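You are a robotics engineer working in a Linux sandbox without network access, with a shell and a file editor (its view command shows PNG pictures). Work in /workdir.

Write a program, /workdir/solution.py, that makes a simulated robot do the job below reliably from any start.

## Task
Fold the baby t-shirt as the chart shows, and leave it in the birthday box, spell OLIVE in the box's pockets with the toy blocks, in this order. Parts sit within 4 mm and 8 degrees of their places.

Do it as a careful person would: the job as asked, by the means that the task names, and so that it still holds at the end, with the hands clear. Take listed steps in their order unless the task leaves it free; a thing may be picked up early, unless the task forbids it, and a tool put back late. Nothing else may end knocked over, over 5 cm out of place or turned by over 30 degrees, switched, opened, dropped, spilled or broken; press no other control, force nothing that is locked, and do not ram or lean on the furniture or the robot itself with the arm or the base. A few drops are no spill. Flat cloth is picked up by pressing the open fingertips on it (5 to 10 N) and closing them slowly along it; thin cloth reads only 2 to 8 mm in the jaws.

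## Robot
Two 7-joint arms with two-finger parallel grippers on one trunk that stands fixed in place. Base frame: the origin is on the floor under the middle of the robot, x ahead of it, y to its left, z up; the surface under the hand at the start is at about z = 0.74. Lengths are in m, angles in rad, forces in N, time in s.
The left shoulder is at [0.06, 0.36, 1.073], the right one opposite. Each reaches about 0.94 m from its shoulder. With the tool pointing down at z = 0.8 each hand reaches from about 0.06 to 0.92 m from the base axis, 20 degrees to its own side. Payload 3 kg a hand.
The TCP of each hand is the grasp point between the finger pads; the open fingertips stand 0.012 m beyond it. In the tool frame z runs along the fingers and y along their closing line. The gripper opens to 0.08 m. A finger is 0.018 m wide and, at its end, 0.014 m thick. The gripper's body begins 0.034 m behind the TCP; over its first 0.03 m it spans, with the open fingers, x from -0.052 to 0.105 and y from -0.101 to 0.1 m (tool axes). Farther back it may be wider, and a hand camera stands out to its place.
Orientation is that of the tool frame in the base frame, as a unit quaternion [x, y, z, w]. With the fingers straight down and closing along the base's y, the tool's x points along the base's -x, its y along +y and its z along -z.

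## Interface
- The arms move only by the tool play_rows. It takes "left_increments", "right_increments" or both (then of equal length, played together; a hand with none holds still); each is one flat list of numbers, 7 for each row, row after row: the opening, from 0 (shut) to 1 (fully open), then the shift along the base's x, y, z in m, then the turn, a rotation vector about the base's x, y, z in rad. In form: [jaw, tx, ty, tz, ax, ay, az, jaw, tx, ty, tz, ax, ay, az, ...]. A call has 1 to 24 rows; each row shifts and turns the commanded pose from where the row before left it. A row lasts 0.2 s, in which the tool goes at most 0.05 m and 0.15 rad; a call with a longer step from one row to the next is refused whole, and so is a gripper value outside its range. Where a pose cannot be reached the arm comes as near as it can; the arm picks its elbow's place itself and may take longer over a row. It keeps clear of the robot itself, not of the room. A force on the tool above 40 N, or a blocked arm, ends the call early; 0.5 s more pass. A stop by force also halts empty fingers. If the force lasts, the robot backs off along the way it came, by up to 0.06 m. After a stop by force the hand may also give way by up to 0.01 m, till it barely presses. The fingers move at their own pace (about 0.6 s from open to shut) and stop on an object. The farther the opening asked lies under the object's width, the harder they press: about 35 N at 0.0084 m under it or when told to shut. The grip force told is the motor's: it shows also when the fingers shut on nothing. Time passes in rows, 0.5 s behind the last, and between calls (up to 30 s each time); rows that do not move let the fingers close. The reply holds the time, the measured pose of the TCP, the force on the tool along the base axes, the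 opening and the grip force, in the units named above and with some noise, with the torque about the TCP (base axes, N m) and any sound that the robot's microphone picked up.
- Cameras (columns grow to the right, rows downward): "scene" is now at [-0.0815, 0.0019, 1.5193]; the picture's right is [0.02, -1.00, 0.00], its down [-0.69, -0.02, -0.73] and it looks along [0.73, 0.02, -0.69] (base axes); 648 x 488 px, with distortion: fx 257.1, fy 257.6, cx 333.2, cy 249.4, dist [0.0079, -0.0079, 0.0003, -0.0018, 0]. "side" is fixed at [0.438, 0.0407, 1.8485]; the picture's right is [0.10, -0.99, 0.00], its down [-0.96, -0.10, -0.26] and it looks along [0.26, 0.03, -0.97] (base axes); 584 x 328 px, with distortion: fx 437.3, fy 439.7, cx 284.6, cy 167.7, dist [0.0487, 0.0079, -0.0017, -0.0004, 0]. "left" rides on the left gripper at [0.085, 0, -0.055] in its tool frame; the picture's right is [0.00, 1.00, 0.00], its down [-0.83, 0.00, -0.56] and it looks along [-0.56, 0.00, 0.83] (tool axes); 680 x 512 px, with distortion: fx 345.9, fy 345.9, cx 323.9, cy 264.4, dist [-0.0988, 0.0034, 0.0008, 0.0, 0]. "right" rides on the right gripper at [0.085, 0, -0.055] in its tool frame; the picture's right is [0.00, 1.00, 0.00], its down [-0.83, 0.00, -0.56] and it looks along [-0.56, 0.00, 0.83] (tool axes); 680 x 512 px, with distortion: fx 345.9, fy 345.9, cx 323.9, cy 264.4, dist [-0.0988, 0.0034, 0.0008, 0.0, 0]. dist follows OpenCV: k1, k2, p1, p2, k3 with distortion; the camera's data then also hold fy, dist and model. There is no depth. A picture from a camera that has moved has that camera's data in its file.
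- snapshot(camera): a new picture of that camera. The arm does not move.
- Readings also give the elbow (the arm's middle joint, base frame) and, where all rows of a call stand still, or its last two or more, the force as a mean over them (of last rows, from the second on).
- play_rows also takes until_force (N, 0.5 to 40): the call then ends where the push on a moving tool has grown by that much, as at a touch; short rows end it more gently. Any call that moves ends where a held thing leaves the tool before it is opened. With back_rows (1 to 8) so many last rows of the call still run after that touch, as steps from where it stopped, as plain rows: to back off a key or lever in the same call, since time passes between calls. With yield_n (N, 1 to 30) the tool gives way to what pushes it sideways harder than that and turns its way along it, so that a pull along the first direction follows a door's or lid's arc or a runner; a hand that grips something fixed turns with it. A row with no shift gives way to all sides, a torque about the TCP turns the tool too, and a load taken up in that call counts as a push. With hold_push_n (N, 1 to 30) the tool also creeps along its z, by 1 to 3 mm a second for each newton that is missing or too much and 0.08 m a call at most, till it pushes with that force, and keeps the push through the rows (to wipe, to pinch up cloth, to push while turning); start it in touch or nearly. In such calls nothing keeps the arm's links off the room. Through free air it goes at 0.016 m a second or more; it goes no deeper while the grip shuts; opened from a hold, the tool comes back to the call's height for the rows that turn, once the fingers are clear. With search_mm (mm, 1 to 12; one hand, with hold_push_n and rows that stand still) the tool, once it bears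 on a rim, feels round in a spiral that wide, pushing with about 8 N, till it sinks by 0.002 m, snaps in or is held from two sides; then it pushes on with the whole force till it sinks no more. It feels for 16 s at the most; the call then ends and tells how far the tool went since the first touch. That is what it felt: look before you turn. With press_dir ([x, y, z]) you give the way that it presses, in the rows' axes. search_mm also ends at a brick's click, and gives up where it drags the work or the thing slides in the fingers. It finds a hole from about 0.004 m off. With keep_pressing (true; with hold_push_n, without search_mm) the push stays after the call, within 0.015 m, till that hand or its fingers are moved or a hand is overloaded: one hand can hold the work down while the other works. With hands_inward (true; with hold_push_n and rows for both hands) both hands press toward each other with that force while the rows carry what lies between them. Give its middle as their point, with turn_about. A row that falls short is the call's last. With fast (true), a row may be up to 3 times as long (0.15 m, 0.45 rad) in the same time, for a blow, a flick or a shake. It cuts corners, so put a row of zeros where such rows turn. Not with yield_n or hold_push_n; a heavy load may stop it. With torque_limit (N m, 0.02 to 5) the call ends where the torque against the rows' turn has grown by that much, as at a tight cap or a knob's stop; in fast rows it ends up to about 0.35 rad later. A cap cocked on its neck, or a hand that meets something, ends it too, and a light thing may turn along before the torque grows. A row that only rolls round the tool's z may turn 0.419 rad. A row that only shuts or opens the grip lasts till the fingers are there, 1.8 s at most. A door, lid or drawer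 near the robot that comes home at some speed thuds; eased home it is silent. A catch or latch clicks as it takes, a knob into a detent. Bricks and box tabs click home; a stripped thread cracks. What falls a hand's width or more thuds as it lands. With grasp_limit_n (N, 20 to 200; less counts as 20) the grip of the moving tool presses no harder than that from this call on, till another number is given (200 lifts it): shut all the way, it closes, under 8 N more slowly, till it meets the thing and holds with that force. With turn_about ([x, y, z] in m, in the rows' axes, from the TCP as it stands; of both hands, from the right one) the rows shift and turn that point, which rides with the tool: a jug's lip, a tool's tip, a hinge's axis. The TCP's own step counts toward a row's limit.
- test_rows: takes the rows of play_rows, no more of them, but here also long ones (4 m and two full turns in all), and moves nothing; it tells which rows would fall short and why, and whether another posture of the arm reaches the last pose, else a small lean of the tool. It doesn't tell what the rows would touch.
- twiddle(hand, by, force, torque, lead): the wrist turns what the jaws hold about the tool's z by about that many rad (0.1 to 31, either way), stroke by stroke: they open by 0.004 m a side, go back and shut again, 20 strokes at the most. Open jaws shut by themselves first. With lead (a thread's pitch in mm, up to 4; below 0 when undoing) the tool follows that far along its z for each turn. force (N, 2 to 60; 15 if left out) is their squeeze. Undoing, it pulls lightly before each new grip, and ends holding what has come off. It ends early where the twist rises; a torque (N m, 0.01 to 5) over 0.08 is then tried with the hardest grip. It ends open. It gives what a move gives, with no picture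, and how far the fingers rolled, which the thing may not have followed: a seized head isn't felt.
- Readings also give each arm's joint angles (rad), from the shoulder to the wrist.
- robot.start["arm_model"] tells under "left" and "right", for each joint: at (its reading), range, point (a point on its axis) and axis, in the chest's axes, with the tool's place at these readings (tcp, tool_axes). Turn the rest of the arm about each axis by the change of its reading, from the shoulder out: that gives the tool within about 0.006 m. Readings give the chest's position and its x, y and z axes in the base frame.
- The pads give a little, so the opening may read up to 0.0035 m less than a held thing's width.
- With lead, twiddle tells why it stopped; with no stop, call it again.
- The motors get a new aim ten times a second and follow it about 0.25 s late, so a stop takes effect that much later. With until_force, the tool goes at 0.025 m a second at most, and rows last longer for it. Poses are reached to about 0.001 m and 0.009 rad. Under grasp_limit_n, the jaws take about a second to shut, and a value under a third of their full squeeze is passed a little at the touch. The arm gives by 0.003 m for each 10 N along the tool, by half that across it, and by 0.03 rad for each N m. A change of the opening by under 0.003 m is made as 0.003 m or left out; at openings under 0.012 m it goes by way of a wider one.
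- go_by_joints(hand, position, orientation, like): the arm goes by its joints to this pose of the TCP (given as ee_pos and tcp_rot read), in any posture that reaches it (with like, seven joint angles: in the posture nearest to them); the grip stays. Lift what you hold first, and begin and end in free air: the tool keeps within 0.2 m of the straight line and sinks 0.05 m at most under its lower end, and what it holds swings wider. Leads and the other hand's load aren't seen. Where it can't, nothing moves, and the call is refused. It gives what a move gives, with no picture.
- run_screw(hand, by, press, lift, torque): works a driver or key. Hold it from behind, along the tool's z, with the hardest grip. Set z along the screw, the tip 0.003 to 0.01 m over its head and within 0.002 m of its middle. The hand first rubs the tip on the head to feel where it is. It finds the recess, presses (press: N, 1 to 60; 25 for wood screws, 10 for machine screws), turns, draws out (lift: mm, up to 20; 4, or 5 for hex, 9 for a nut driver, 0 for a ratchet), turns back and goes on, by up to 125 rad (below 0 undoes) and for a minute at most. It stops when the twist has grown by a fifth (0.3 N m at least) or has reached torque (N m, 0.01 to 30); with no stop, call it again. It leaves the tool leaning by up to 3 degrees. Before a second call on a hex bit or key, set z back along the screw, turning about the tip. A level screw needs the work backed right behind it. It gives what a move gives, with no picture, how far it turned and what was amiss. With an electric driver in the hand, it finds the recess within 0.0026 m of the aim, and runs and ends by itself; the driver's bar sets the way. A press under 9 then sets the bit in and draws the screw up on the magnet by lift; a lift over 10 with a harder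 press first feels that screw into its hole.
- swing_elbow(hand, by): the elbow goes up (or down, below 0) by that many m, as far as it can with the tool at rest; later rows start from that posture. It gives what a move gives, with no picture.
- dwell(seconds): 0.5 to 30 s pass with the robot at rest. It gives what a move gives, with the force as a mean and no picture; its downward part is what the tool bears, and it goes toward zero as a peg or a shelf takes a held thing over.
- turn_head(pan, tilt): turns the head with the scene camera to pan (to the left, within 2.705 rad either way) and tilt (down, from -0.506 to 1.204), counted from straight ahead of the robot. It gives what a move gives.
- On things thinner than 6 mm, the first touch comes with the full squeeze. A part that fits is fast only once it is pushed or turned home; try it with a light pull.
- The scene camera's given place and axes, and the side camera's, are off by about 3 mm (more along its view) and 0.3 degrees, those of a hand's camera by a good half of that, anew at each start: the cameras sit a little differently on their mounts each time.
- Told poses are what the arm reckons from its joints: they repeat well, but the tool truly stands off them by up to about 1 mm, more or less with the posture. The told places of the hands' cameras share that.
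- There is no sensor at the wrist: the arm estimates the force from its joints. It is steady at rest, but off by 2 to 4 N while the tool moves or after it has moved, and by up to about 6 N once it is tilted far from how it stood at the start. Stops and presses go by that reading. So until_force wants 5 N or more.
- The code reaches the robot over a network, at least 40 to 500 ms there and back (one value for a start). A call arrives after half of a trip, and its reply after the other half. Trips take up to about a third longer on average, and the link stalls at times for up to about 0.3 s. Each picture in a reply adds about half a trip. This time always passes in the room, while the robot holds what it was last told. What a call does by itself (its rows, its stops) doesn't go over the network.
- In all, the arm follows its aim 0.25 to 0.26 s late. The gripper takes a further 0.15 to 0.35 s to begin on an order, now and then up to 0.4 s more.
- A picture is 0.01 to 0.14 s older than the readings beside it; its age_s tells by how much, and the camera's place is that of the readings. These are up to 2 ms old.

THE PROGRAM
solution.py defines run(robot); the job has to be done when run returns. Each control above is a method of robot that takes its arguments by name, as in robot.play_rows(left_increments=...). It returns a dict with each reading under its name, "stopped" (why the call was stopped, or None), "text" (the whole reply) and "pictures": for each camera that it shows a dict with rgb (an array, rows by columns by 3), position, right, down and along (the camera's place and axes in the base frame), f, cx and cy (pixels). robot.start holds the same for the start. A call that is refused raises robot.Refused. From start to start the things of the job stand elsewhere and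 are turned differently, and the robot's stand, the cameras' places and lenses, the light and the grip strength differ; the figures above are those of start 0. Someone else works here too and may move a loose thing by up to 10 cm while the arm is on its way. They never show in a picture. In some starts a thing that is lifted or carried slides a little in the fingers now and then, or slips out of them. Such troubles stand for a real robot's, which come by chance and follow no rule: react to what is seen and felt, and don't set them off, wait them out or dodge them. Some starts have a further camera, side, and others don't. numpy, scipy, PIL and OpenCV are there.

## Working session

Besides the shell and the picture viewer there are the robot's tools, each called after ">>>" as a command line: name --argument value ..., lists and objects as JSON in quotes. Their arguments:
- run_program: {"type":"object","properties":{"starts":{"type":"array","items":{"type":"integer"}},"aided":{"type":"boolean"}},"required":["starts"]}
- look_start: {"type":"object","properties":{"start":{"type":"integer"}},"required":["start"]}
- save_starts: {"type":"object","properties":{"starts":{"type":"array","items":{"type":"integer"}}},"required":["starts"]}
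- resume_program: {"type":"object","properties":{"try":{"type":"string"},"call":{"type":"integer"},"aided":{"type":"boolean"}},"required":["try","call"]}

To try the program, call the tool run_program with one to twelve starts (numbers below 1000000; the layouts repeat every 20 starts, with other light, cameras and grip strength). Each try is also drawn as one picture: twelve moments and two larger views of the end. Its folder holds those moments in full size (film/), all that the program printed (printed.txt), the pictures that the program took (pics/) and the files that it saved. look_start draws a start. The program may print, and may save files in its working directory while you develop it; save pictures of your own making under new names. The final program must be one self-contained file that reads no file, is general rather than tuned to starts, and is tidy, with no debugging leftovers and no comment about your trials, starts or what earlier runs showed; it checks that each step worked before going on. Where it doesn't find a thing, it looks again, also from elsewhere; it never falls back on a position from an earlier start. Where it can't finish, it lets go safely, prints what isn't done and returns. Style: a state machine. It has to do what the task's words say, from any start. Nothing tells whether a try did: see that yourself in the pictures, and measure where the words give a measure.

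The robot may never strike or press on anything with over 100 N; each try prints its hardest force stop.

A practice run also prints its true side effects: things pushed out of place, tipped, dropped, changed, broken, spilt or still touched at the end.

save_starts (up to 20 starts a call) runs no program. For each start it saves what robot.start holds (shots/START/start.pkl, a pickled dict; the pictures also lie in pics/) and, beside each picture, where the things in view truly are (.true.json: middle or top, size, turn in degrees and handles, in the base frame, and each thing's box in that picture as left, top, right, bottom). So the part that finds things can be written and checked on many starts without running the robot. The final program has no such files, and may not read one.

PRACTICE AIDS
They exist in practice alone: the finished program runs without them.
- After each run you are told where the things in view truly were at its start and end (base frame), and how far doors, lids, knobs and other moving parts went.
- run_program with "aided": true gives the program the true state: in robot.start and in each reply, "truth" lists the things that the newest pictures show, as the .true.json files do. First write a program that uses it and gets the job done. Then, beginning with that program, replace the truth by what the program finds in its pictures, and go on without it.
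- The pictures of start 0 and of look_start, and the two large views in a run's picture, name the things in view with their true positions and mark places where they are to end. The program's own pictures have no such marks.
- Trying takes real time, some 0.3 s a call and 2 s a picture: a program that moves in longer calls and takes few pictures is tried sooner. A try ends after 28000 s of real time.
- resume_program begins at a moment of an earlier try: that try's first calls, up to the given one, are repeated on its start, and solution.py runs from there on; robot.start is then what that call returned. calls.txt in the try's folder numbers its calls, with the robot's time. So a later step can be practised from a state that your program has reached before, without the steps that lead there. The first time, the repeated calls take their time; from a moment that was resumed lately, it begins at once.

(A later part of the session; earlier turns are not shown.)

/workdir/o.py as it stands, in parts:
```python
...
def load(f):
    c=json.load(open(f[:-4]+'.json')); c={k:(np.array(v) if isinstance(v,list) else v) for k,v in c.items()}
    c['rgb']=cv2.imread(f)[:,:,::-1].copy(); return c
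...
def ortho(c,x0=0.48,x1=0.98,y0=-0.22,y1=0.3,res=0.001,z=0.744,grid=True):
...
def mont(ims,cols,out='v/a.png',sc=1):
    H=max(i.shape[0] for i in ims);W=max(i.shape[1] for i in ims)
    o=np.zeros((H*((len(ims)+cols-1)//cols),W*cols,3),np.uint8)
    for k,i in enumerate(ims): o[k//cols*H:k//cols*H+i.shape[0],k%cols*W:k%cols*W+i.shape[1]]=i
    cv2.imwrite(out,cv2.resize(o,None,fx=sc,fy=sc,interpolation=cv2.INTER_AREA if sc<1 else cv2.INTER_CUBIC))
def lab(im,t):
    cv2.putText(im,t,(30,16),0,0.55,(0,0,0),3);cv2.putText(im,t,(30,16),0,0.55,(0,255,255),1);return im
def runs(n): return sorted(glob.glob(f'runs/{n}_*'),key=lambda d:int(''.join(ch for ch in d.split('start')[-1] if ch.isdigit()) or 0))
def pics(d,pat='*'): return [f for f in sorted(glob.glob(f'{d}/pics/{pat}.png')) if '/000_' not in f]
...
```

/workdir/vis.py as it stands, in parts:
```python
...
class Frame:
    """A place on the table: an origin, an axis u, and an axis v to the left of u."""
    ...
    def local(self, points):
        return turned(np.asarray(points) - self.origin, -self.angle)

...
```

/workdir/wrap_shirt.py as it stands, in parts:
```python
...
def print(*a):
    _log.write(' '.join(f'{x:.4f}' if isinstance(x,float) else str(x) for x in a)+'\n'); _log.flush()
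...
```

```bash
cd /workdir && python3 sm.py 023 4,5,6,8,49 | cut -c1-420; grep posture runs/023_start9/log.txt | cut -c1-200; grep -h "truth" runs/023_start{4,5,6}/log.txt | awk 'NR%1==0' | tail -n 2 | cut -c1-300
```

```text
== 4
  open_heap P(l20,r35w); spread a98 hem 188 sh 0.70 P(l23,r27); spread a101 hem 217 sh 0.89 P(l20,r35); spread a97 hem 239 sh 0.98 P(l20,r27); spread a97 hem 244 sh 0.98 side 187 116 70 63 P(l20,r23)
  draw_in a97 sh 0.89 far 66 65 65 65 63 60
  draw_in a92 sh 0.95 far 75 75 74 71 71 66 side 196 117 78 73 P(l27w,r23)
  turn_strip a92 L347 W 133 138 141 143 142 137 129
  turn_strip a26 L339 W 136 142 142 145 145 146 140 P(l27,r27)
  turn_packet a24 L168 W 138 138 142 144 147 149 150
  turn_packet a176 L178 W 143 141 144 146 145 149 147 P(l74w,r70) L(l78,r66)
  check a1 L184 W 153 157 156 152 150 147 144 B 0.1577
== 5
  open_heap P(l18,r39); spread a97 hem 203 sh 0.70 P(l18,r31); spread a95 hem 215 sh 0.78 P(l21,r31); spread a98 hem 246 sh 0.95 side 186 117 70 63 P(l21,r26)
  draw_in a96 sh 0.91 far 51 52 54 56 54 56
  draw_in a94 sh 0.92 far 69 68 65 64 60 59 side 189 120 85 80 P(l18,r26)
  turn_strip a93 L344 W 134 138 137 139 132 125 120
  turn_strip a25 L343 W 135 138 136 139 135 132 126 P(l18,r29)
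  turn_packet a29 L170 W 134 134 134 138 139 140 146
  turn_packet a174 L174 W 134 135 136 139 139 137 144 P(l73,r65) L(l73,r65)
  check a2 L181 W 151 153 149 146 143 142 142 B 0.1536
== 6
  open_heap P(l16,r47w); spread a95 hem 188 sh 0.70 P(l18,r23); spread a102 hem 240 sh 0.98 P(l18,r23); spread a100 hem 237 sh 0.97 P(l21,r0) | a pinch missed the cloth; spread a100 hem 246 sh 0.99 side 187 116 70 63 P(l18,r21)
  draw_in a100 sh 0.98 far 52 54 55 59 59 59
  draw_in a94 sh 0.96 far 60 61 60 59 58 61 side 200 118 90 78 P(l18,r18)
  turn_strip a95 L343 W 133 139 141 143 140 139 138
  turn_strip a25 L342 W 133 140 142 144 141 141 142 P(l23,r26)
  turn_packet a26 L168 W 143 144 144 145 144 147 147
  turn_packet a176 L175 W 147 146 146 146 146 148 146 P(l49,r60) L(l47,r57)
  check a1 L176 W 144 162 157 153 147 143 142 B 0.1621
== 8
  open_heap P(l19,r48); spread a95 hem 191 sh 0.72 P(l22,r33w); spread a102 hem 240 sh 0.99 P(l19,r26); spread a100 hem 260 sh 0.89 side 187 118 70 63 P(l30w,r22)
  draw_in a98 sh 0.86 far 47 51 55 58 57 59
  draw_in a96 sh 0.71 far 60 63 62 61 58 56 side 197 126 90 80 P(l19,r22)
  turn_strip a95 L346 W 126 142 143 140 137 133 128
  turn_strip a23 L350 W 128 142 143 140 137 135 126 P(l11,r19) | STOP 53 stopped in row 3 (left hand): the held thing left the tool; the commanded pose is now the me | stopped in row 3 (left hand): the held thing left the tool; the commanded pose is now the measured o
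  turn_strip a23 L341 W 127 140 142 141 141 138 95 P(l0,r26) | a pinch missed the cloth
  turn_strip a25 L340 W 128 141 143 142 140 139 69 P(l0,r26) | a pinch missed the cloth
  turn_strip a28 L334 W 128 141 144 142 141 135 61 P(l0,r0) | a pinch missed the cloth
  turn_strip a29 L320 W 128 141 143 142 143 129 46 P(l0,r0) | a pinch missed the cloth
  turn_strip a27 L304 W 128 140 143 141 143 136 63 P(l0,r0) | a pinch missed the cloth
  turn_strip a30 L295 W 129 141 144 142 141 124 37 P(l0,r0) | a pinch missed the cloth
  turn_strip a30 L256 W 128 141 145 147 150 95 53 P(l0,r0) | a pinch missed the cloth
  turn_strip a25 L240 W 127 139 143 145 150 131 52 P(l0,r0) | a pinch missed the cloth | Traceback (most recent call last): | File "solution.py", line 1478, in run | else: job.run(job.open_heap) | ~~~~~~~^^^^^^^^^^^^^^^ | File "solution.py", line 745, in run | raise Trouble(f"too many tries; the last step was {state.__name__}") | <run_path>.Trouble: too many tries; the last step was turn_strip | 
== 49
  open_heap P(l19,r33); spread a106 hem 199 sh 0.62 P(l22,r30); spread a111 hem 244 sh 0.99 side 189 119 70 63 P(l22,r22)
  draw_in a111 sh 0.80 far 49 51 52 54 54 56
  draw_in a92 sh 0.93 far 58 58 58 57 57 60 side 200 117 90 80 P(l22,r19)
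  turn_strip a93 L344 W 128 133 137 140 140 138 137
  turn_strip a23 L346 W 128 135 137 139 140 138 138 P(l22,r22) | a hand fell short of its pose
  turn_strip a17 L306 W 129 134 138 141 142 141 129 P(l30,r30) | a hand fell short of its pose
  turn_strip a14 L279 W 129 134 136 139 140 140 135 P(l22,r22)
  turn_packet a16 L152 W 144 144 145 144 146 149 146
  turn_packet a176 L161 W 149 148 147 146 146 148 147 P(r41) L(r37)
  check a-4 L164 W 135 139 144 142 140 141 142 B 0.1452
posture 0.7000 -0.0740 22 8 {'left': array([-3.,  6., 30.]), 'right': array([-1., -0., 20.])} [0.2698, 0.204, 1.2693] [0.285, -0.32, 1.3062]
posture 0.7000 -0.0740 35 8 {'left': array([-12.,  16.,  50.]), 'right': array([ 0.,  1., 20.])} [0.258, 0.193, 1.2709] [0.3029, -0.3621, 1.2909]
     left hand would fall short: row 1 (row 1: the arm would meet the other arm; short by 0.016 m and 0.0 rad; another posture of the arm reaches the last pose)
posture 0.7000 -0.0740 10 8 {'left': array([ 0.,  0., -0.]), 'right': array([-1.,  1., -1.])} [0.2841, 0.2111, 1.2579] [0.2999, -0.333, 1.293]
posture 0.7000 -0.0500 0 8 {'left': array([ 0.,  0., -0.]), 'right': array([-0.,  1.,  0.])} [0.287, 0.234, 1.2711] [0.298, -0.3057, 1.2901]
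posture 0.7300 -0.0740 22 8 {'left': array([ 0.,  1., -0.]), 'right': array([-1., -1.,  0.])} [0.288, 0.1909, 1.2349] [0.3151, -0.353, 1.2761]
posture 0.7000 -0.0740 22 14 {'left': array([-0.,  0.,  0.]), 'right': array([0., 1., 0.])} [0.278, 0.1929, 1.2499] [0.308, -0.361, 1.2851]
posture 0.7000 -0.1100 35 10 {'left': array([-8.,  9., 37.]), 'right': array([-0.,  1., 21.])} [0.26, 0.167, 1.2449] [0.3008, -0.397, 1.29]
posture 0.7000 -0.1100 45 8 {'left': array([-14.,  15.,  50.]), 'right': array([-1.,  1., 20.])} [0.3359, 0.2368, 1.197] [0.3121, -0.449, 1.2601]
     left hand would fall short: row 1, 2, 3, 4, 5, 6 (row 1: the arm would meet the other arm; short by 0.016 m and 0.0 rad; another posture of the arm reaches the last pose)
posture 0.7000 -0.0500 22 Trouble('a hand fell short of its pose')
      truth {'top_z': 0.773, 'own_corners': [[0.555, 0.033, 0.747], [0.562, -0.021, 0.751], [0.645, 0.057, 0.75], [0.633, -0.044, 0.75]], 'lies_open': 0.25, 'neck': [0.56, 0.035, 0.742]}
      truth {'top_z': 0.779, 'own_corners': [[0.739, -0.235, 0.758], [0.733, -0.312, 0.751], [0.692, -0.218, 0.762], [0.707, -0.316, 0.764]], 'lies_open': 0.26, 'neck': [0.755, -0.243, 0.746]}
```

```bash
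cd /workdir && cat > fin2.py <<'E'
import o,sys,cv2,numpy as np
# final picture of the shirt in the box with true points
ims=[]
for d in o.runs(sys.argv[1]):
    k=d.split('start')[-1]
    if len(sys.argv)>2 and sys.argv[2]!='all' and k not in sys.argv[2].split(','): continue
    L=open(d+'/log.txt').read().split('\n')
    i=[j for j,l in enumerate(L) if l.startswith('    final')]
    if not i: continue
    T=[eval(l.split('truth')[1]) for l in L[:i[-1]] if 'own_corners' in l]
    n=sum(1 for l in L[:i[-1]] if l.startswith('    flat') or l.startswith('    band') or l.startswith('    box'))
    fs=[f for f in o.pics(d) if 'scene' not in f]
    f=fs[min(n,len(fs)-1)]; y=-0.2*(int(k)%20==9); res=0.0006
    im=o.ortho(o.load(f),x0=0.56,x1=0.82,y0=-0.43+y,y1=-0.16+y,res=res,z=0.757,grid=False)
    im=cv2.convertScaleAbs(im,alpha=1.5,beta=-30)
    if T:
      t=T[-1]
      for p in t['own_corners']+[t['neck']]: cv2.circle(im,(int((-0.16+y-p[1])/res),int((0.82-p[0])/res)),4,(0,0,255),1)
    ims.append(o.lab(im,f"{k} top {T[-1]['top_z'] if T else ''}"))
o.mont(ims,4)
E
python3 fin2.py 023; python3 - <<'E'
import json,glob
f=sorted(glob.glob('/workdir/shots/0/*/*.true.json')+glob.glob('/workdir/shots/0/*.true.json'))[0]
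for t in json.load(open(f)):
    if 'shirt' in str(t): print(t)
E
```

```text
(no output)
```

View /workdir/v/a.png

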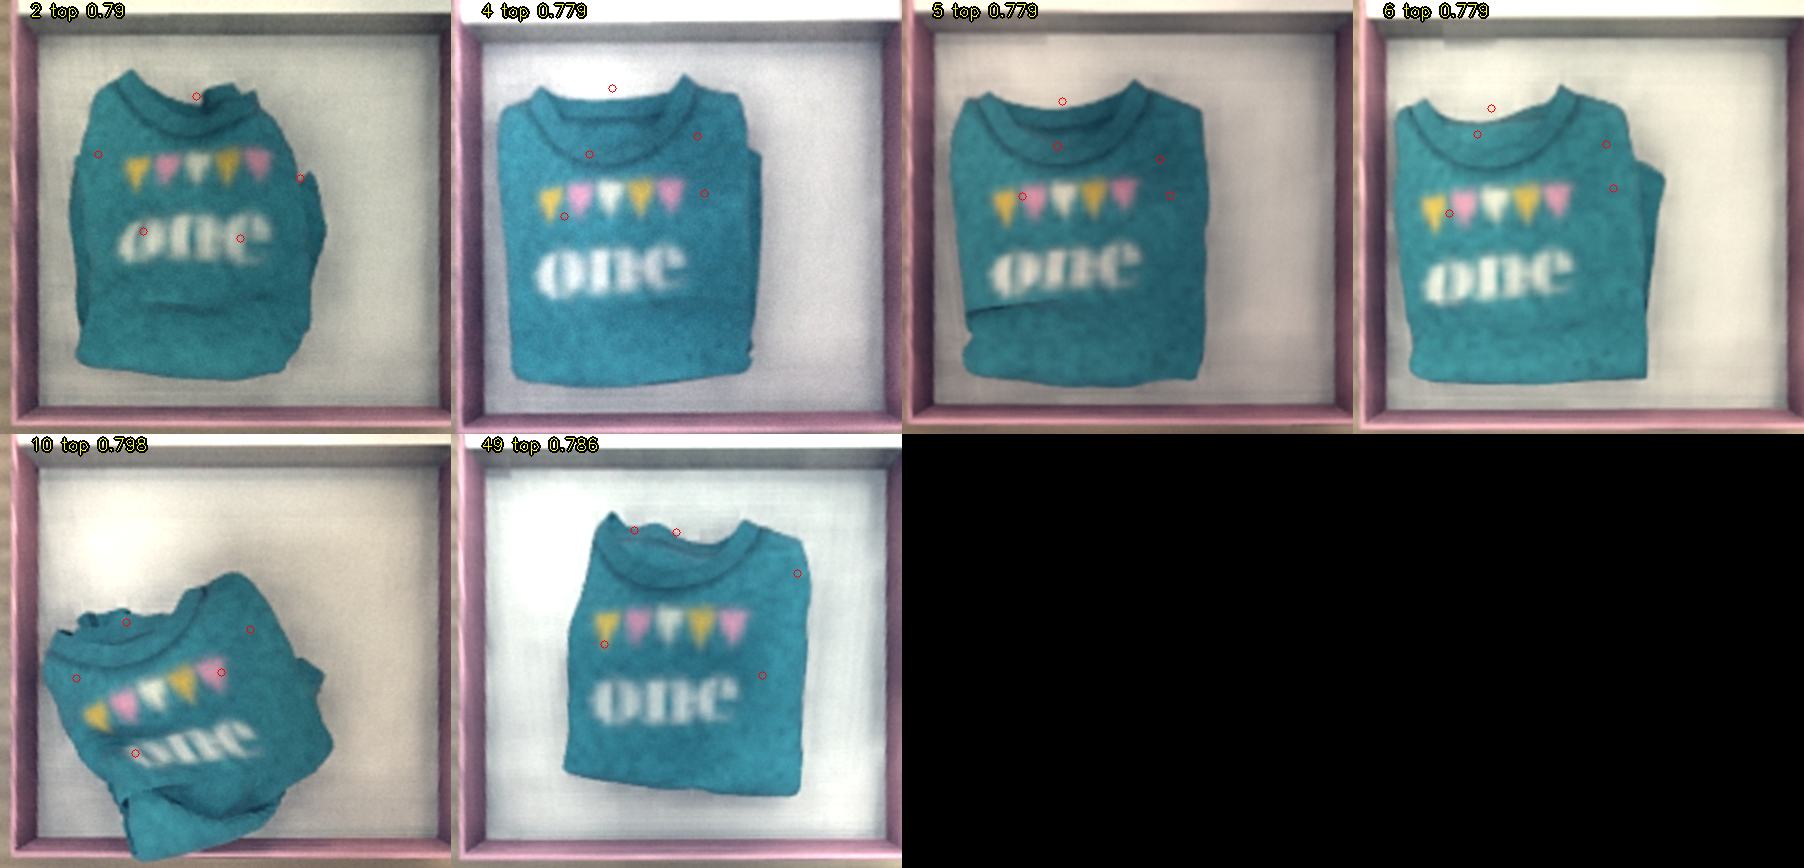

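```bash
cd /workdir && grep pinch runs/023_start8/log.txt | grep -v missed | tail -n 9 | sed 's/array//g; s/  */ /g' | cut -c1-220; python3 - <<'E'
import o,re,cv2,numpy as np
d='runs/023_start8'; fs=[f for f in o.pics(d) if 'scene' not in f]
L=[l for l in open(d+'/log.txt') if l.startswith('    pinch')][-9:]
ims=[]
for f,l in zip(fs[-9:],L):
    res=0.0006; im=o.ortho(o.load(f),x0=0.5,x1=0.76,y0=-0.15,y1=0.12,res=res,z=0.75,grid=False); im=cv2.convertScaleAbs(im,alpha=1.6,beta=-40)
    for a in re.findall(r'array\(\[([^\]]*)\]\)',l):
        p=[float(x) for x in a.split(',')]; cv2.circle(im,(int((0.12-p[1])/res),int((0.76-p[0])/res)),4,(0,0,255),1)
    ims.append(o.lab(im,f[-12:]))
o.mont(ims[:8],4)
E
```

```text
 pinch {'left': (([ 0.5377, 0.037 , 0.7573, -67.189 , -2.8113, 7.3746]), 0.0011, 23.6), 'right': (([ 0.5693, -0.0612, 0.7572, 112.9702, 3.1072, -7.5576]), 0.0019, 23.1)}
 pinch {'left': (([ 0.5061, 0.0128, 0.7554, -66.934 , -3.4008, 7.3357]), 0.0, 17.7), 'right': (([ 0.522 , -0.094 , 0.7567, 112.811 , 2.8113, -7.3746]), 0.0026, 22.8)}
 pinch {'left': (([ 0.5077, 0.0112, 0.7563, -65.5948, -3.2048, 7.5256]), 0.0, 16.4), 'right': (([ 0.5152, -0.0978, 0.7566, 114.7228, 3.1201, -7.0382]), 0.0026, 22.8)}
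 pinch {'left': (([ 0.5034, 0.0064, 0.7556, -62.026 , -3.8494, 6.7302]), 0.0, 16.3), 'right': (([ 0.5154, -0.1049, 0.7562, 118.0725, 3.5024, -7.3197]), 0.0, 17.8)}
 pinch {'left': (([ 0.5082, 0.0062, 0.7565, -61.1 , -3.8095, 7.309 ]), 0.0, 18.2), 'right': (([ 0.5164, -0.1059, 0.7557, 119.1563, 3.7859, -7.145 ]), 0.0, 17.8)}
 pinch {'left': (([ 0.5064, 0.012 , 0.7564, -63.5236, -3.7149, 7.2913]), 0.0, 17.4), 'right': (([ 0.5139, -0.1017, 0.7567, 116.3182, 3.6933, -6.8863]), 0.0, 18.0)}
 pinch {'left': (([ 0.5016, 0.0069, 0.7505, -60.6865, -3.6955, 7.0796]), 0.0, 18.3), 'right': (([ 0.5199, -0.1017, 0.7554, 119.5698, 3.6873, -6.6606]), 0.0, 18.5)}
 pinch {'left': (([ 0.5189, 0.0278, 0.7569, -60.1163, -3.9585, 6.6609]), 0.0, 17.9), 'right': (([ 0.5237, -0.0879, 0.7555, 119.5698, 3.7119, -7.0724]), 0.0, 18.3)}
 pinch {'left': (([ 0.4996, 0.0268, 0.7562, -65.2772, -3.3475, 7.3194]), 0.0, 18.0), 'right': (([ 0.5136, -0.0814, 0.7565, 114.9783, 3.1365, -7.0329]), 0.0, 17.8)}
```

View /workdir/v/a.png

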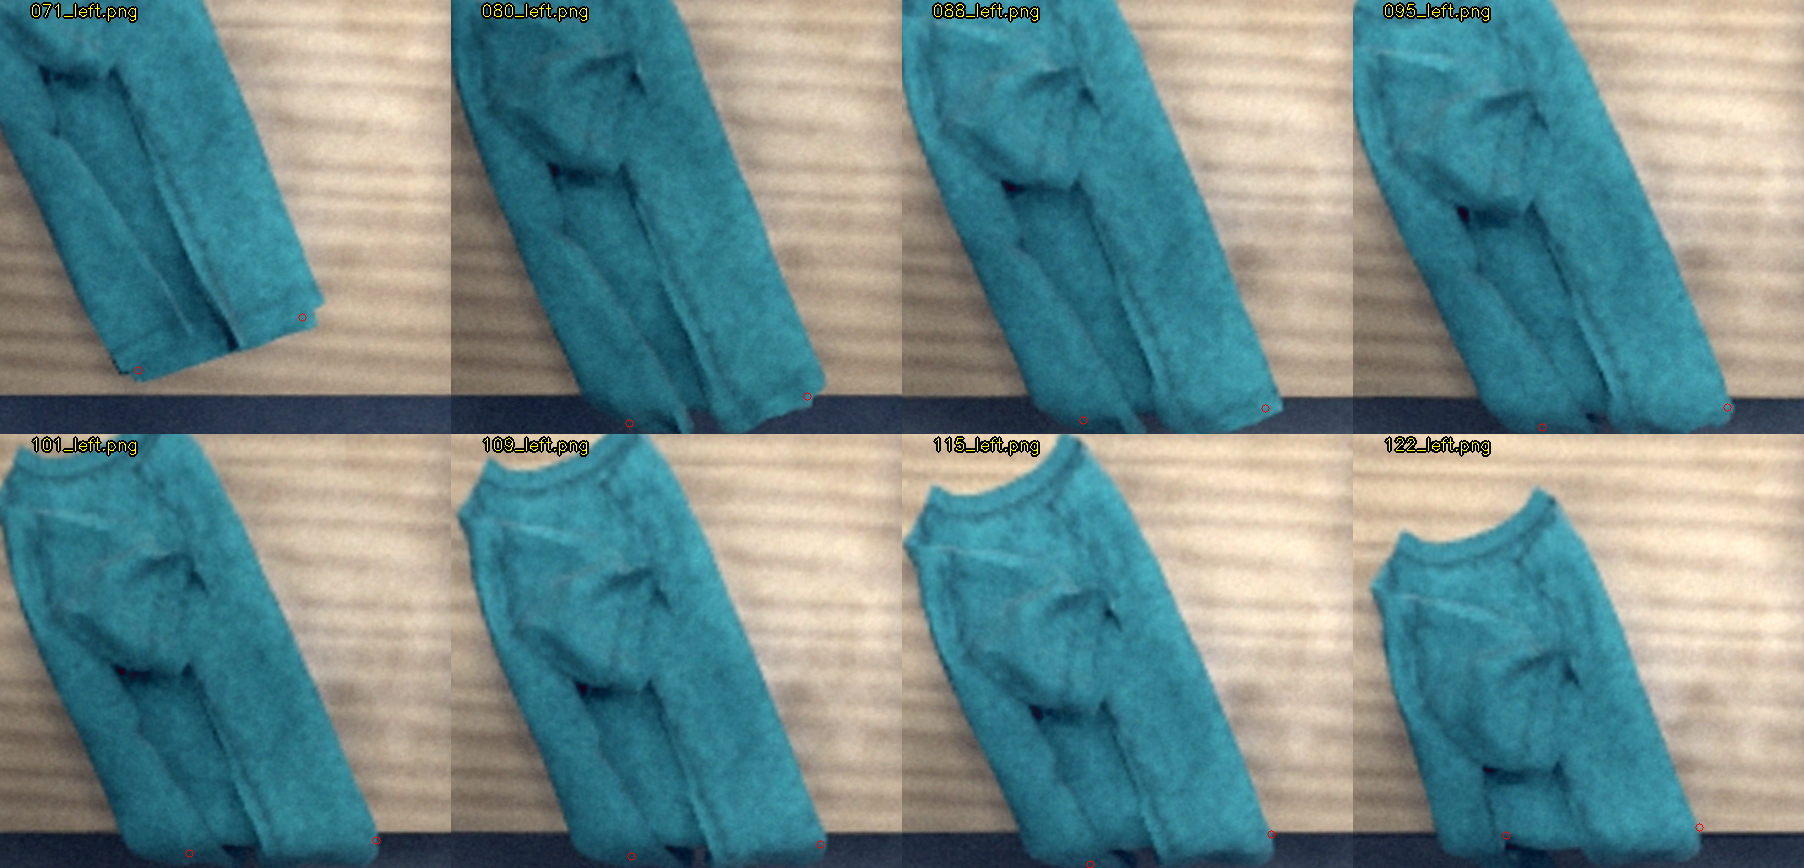

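```bash
cd /workdir && grep -A1 "^posture" runs/023_start9/log.txt | cut -c1-230 | grep -v "^--" | sed 's/{.*//' ; grep -B1 -A1 "fell short" runs/023_start49/log.txt | sed 's/array//g; s/  */ /g'| cut -c1-220; cat fake4.py | head -70
```

```text
posture 0.7000 -0.0740 22 8 
     every row is in reach
posture 0.7000 -0.0740 35 8 
     left hand would fall short: row 1 (row 1: the arm would meet the other arm; short by 0.016 m and 0.0 rad; another posture of the arm reaches the last pose)
posture 0.7000 -0.0740 10 8 
     every row is in reach
posture 0.7000 -0.0500 0 8 
     every row is in reach
posture 0.7300 -0.0740 22 8 
     every row is in reach
posture 0.7000 -0.0740 22 14 
     every row is in reach
posture 0.7000 -0.1100 35 10 
     every row is in reach
posture 0.7000 -0.1100 45 8 
     left hand would fall short: row 1, 2, 3, 4, 5, 6 (row 1: the arm would meet the other arm; short by 0.016 m and 0.0 rad; another posture of the arm reaches the last pose)
posture 0.7000 -0.0500 22 Trouble('a hand fell short of its pose')
real 68.5767
 pinch {'left': (([ 0.5447, -0.1027, 0.7564, -67.189 , -3.2246, 7.3734]), 0.0022, 27.5), 'right': (([ 0.5827, -0.1996, 0.7581, 112.5562, 3.0484, -7.4103]), 0.0022, 27.7)}
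 a hand fell short of its pose
107 s: turn_strip
--
 pinch {'left': (([ 0.5226, -0.1166, 0.7597, -72.7979, -2.335 , 7.8473]), 0.003, 27.9), 'right': (([ 0.5577, -0.2133, 0.7622, 107.6158, 2.4993, -7.6554]), 0.003, 28.1)}
 a hand fell short of its pose
122 s: turn_strip
"""dry run of the whole job with scripted sight"""
import sys,pickle,json,glob,numpy as np,o
from scipy.spatial.transform import Rotation as Rot
import solution as S
VERB=len(sys.argv)>2
class Fake:
    class Refused(Exception): pass
    def __init__(s,k):
        global W
        W=s; s.start=pickle.load(open(f'shots/{k}/start.pkl','rb')); s.st=dict(s.start); s.st['stopped']=None; s.st['text']=''
        f=glob.glob(f'/workdir/shots/{k}/pics/*scene*.true.json'); t=json.load(open(f[0])); t=t if isinstance(t,list) else t.get('things',t)
        C=dict(zip(('red','orange','green','blue','purple'),'OLIVE'))
        s.B={C[x['name'].split()[0]]:[np.array(x['centre']),Rot.from_euler('z',x['yaw']+90,degrees=True)] for x in t if 'block' in x['name']}
        s.held={}; s.box=S.Frame((0.841,-0.3-0.2*(k%20==9)),0); s.n=0
    def play_rows(s,left_increments=None,right_increments=None,**kw):
        for h,rows in (('left',left_increments),('right',right_increments)):
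            if not rows: continue
            rows=np.array(rows).reshape(-1,7); assert len(rows)<=24
            p=np.array(s.st[h+'_ee_pos']); q=Rot.from_quat(s.st[h+'_tcp_rot'])
            for r in rows:
                assert 0<=r[0]<=1 and np.linalg.norm(r[1:4])<=0.05 and np.linalg.norm(r[4:])<=0.15,(h,r)
                if r[0]==0 and h not in s.held:
                    for L,(c,R) in s.B.items():
                        if np.linalg.norm(c-p)<0.025: s.held[h]=(L,q.inv().apply(c-p),q.inv()*R)
                if r[0]>0.4 and h in s.held:
                    L=s.held.pop(h)[0]; c,R=s.B[L]; M=R.as_matrix(); i=np.argmax(np.abs(M[2])); up=M[:,i]*np.sign(M[2,i]); ax=np.cross(up,[0,0,1])
                    s.B[L]=[np.array([*c[:2],0.778 if S.over_box(s.box,c[:2]) else 0.756]),Rot.from_rotvec(S.unit(ax)*np.arcsin(np.linalg.norm(ax)))*R]
                p=p+r[1:4]; q=Rot.from_rotvec(r[4:])*q
                if h in s.held: L,d,R=s.held[h]; s.B[L]=[p+q.apply(d),q*R]
            s.st[h+'_ee_pos']=p.round(4).tolist(); s.st[h+'_tcp_rot']=q.as_quat().tolist(); s.st[h+'_width']=0.031 if h in s.held else max(0.003,r[0]*0.08); s.st[h+'_grip_force']=30 if r[0]==0 else 0
        s.st["time_s"]+=0.5+0.2*len(left_increments or right_increments)/7
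        a=S.Arms.__new__(S.Arms); a.reading=s.st
        for h in S.HANDS:
            if S.wrist_twist(h,a.pose(h),a.pose(h)[3])>150: S.print('TWIST',h,a.pose(h))
        if VERB: S.print('         ',f"{s.st['time_s']:.1f}",a.pose('left').round(3),a.pose('right').round(3),kw or '')
        return dict(s.st)
    def dwell(s,seconds): return dict(s.st)
    def snapshot(s,camera): return {'pictures':{camera:o.load('runs/002_start0/pics/007_left.png') if camera=='left' and s.n==0 else dict(o.load('runs/013_start5/pics/085_right.png'),position=np.array(s.st[camera+'_ee_pos']))}}
def block(L):
    c,R=W.B[L]; M=R.as_matrix(); up=M[2,2]>0.9; a=M[:,0] if abs(M[2,0])<0.5 else M[:,1]
    return S.Block(L,S.Frame(c[:2],S.angle_of(a)),S.ON_TABLE if c[2]<0.76 else S.IN_POCKET,up,0.9)
S.mount_error=lambda p:np.zeros(3)
S.find_blocks=lambda pic,L,near,half,box: [block(L)] if (np.abs(W.B[L][0][:2]-near)<half).all() else []
S.find_box=lambda *a:W.box
S.fit_pockets=lambda *a:(W.box,0.3)
S.match_top=lambda pic,g,top,L,slack:block(L)
S.refine_top=lambda pic,b:b
S.shows_letter=lambda pic,b,out: W.B[b.letter][1].apply([0,0,1])[:2]@S.heading(out)>0.9
def poly(fr,c): c=np.array(c,float); return fr.world(S.along_polygon(np.vstack([c,c[:1]]),0.001))
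H=S.SHIRT_HALF; real=S.shirt_outline; init=S.FoldShirt.__init__
def ini(self,*a):
    init(self,*a); W.job=self
S.FoldShirt.__init__=ini
def outline(pic,near,z,*a):
    if a: return real(pic,near,z,*a)
    j=W.job; v=j.visits; l=j.lane; W.n+=1
    if not v['spread']: return real(pic,(0.77,0.1),0.748)+(0,l-0.045)
    if not v['draw_in']:
        far=H*[1,-1]
        if v['spread']<2: far=far.copy(); far[-2,1]=-0.09
        return poly(S.Frame((0.62,l+0.18),100),np.vstack([H,far[::-1]]))
    if not v['turn_strip']:
        fr=S.Frame((0.62,l+0.18),100) if v['draw_in']==1 else S.Frame((0.728,l+0.18),92)
        return poly(fr,np.vstack([H,[[-0.34,-0.073],[-0.022,-0.075],[0,-0.042]]]))
    if not v['turn_packet']: return poly(S.Frame(j.middle,j.axis),[[0.17,0.042],[0.148,0.075],[-0.17,0.075],[-0.17,-0.075],[0.148,-0.075],[0.17,-0.042]])
    return poly(S.Frame(j.middle,j.axis*(not v['check'])),[[0.09,0.042],[0.07,0.075],[-0.09,0.075],[-0.09,-0.075],[0.07,-0.075],[0.09,-0.042]])
S.shirt_outline=outline
for k in eval(sys.argv[1]): S.run(Fake(k))
```

```bash
cd /workdir && cat > nk.py <<'E'
import o,re,sys,numpy as np, vis as S
for d in o.runs(sys.argv[1]):
    L=open(d+'/log.txt').read().split('\n'); out=''; t=None; st=''
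    for l in L:
        if re.match(r'\d+ s: ',l): st=l.split(': ')[1]
        if 'own_corners' in l: t=eval(l.split('truth')[1])
        m=re.match(r'\s*(flat|band|final) \[(.*?)\] (\S+)',l)
        if m and t and st not in('spread','turn_shirt'):
            fr=S.Frame([float(x) for x in m[2].split()],float(m[3])); c=fr.local(np.array(t['own_corners'])[:,:2])
            out+=' %s n%+d'%(st[-4:],round(fr.local(t['neck'][:2])[1]*1e3))+(' h%+d'%round(c[:2,1].mean()*1e3) if m[1]!='flat' else '')
    print(d.split('start')[-1],out[:260])
E
python3 nk.py 023
```

```text
0  w_in n+12 w_in n-9 trip n-9 h+11 w_in n+106 trip n-2 h-3 trip n+15 h-4
1  w_in n-10 w_in n-16 trip n-16 h-2 w_in n+100 trip n-9 h-26
2  w_in n+27 w_in n-5 w_in n+0 w_in n-3 trip n+4 h+5 w_in n+82 trip n+33 h-11 trip n+30 h-9 cket n+21 h-2 cket n+12 h-3 heck n-7 h-7
3 
4  w_in n+3 w_in n-3 trip n+2 h+4 trip n-3 h+5 cket n-3 h+9 cket n-4 h+9 heck n+9 h-8
5  w_in n+16 w_in n-2 trip n-3 h+4 trip n-5 h+1 cket n-7 h-10 cket n-1 h-5 heck n+9 h-18
6  w_in n+6 w_in n-4 trip n-12 h+10 trip n-10 h+13 cket n-18 h+10 cket n-19 h+10 heck n+19 h-11
8  w_in n+11 w_in n-2 trip n-11 h-3 trip n-9 h+0 trip n-13 h+2 trip n-12 h+7 trip n-15 h+8 trip n-17 h+9 trip n-15 h+7 trip n-17 h+12 trip n-23 h+18 trip n-20 h+17
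9 
10  w_in n+3 w_in n-16 trip n-10 h-1 trip n-10 h-3 cket n-33 h-24 cket n-35 h-21 heck n+13 h+13
29 
49  w_in n+7 w_in n-1 trip n-9 h+6 trip n-10 h+6 trip n-10 h+8 trip n-9 h+14 cket n-21 h+10 cket n-19 h+11 heck n+11 h-13
```

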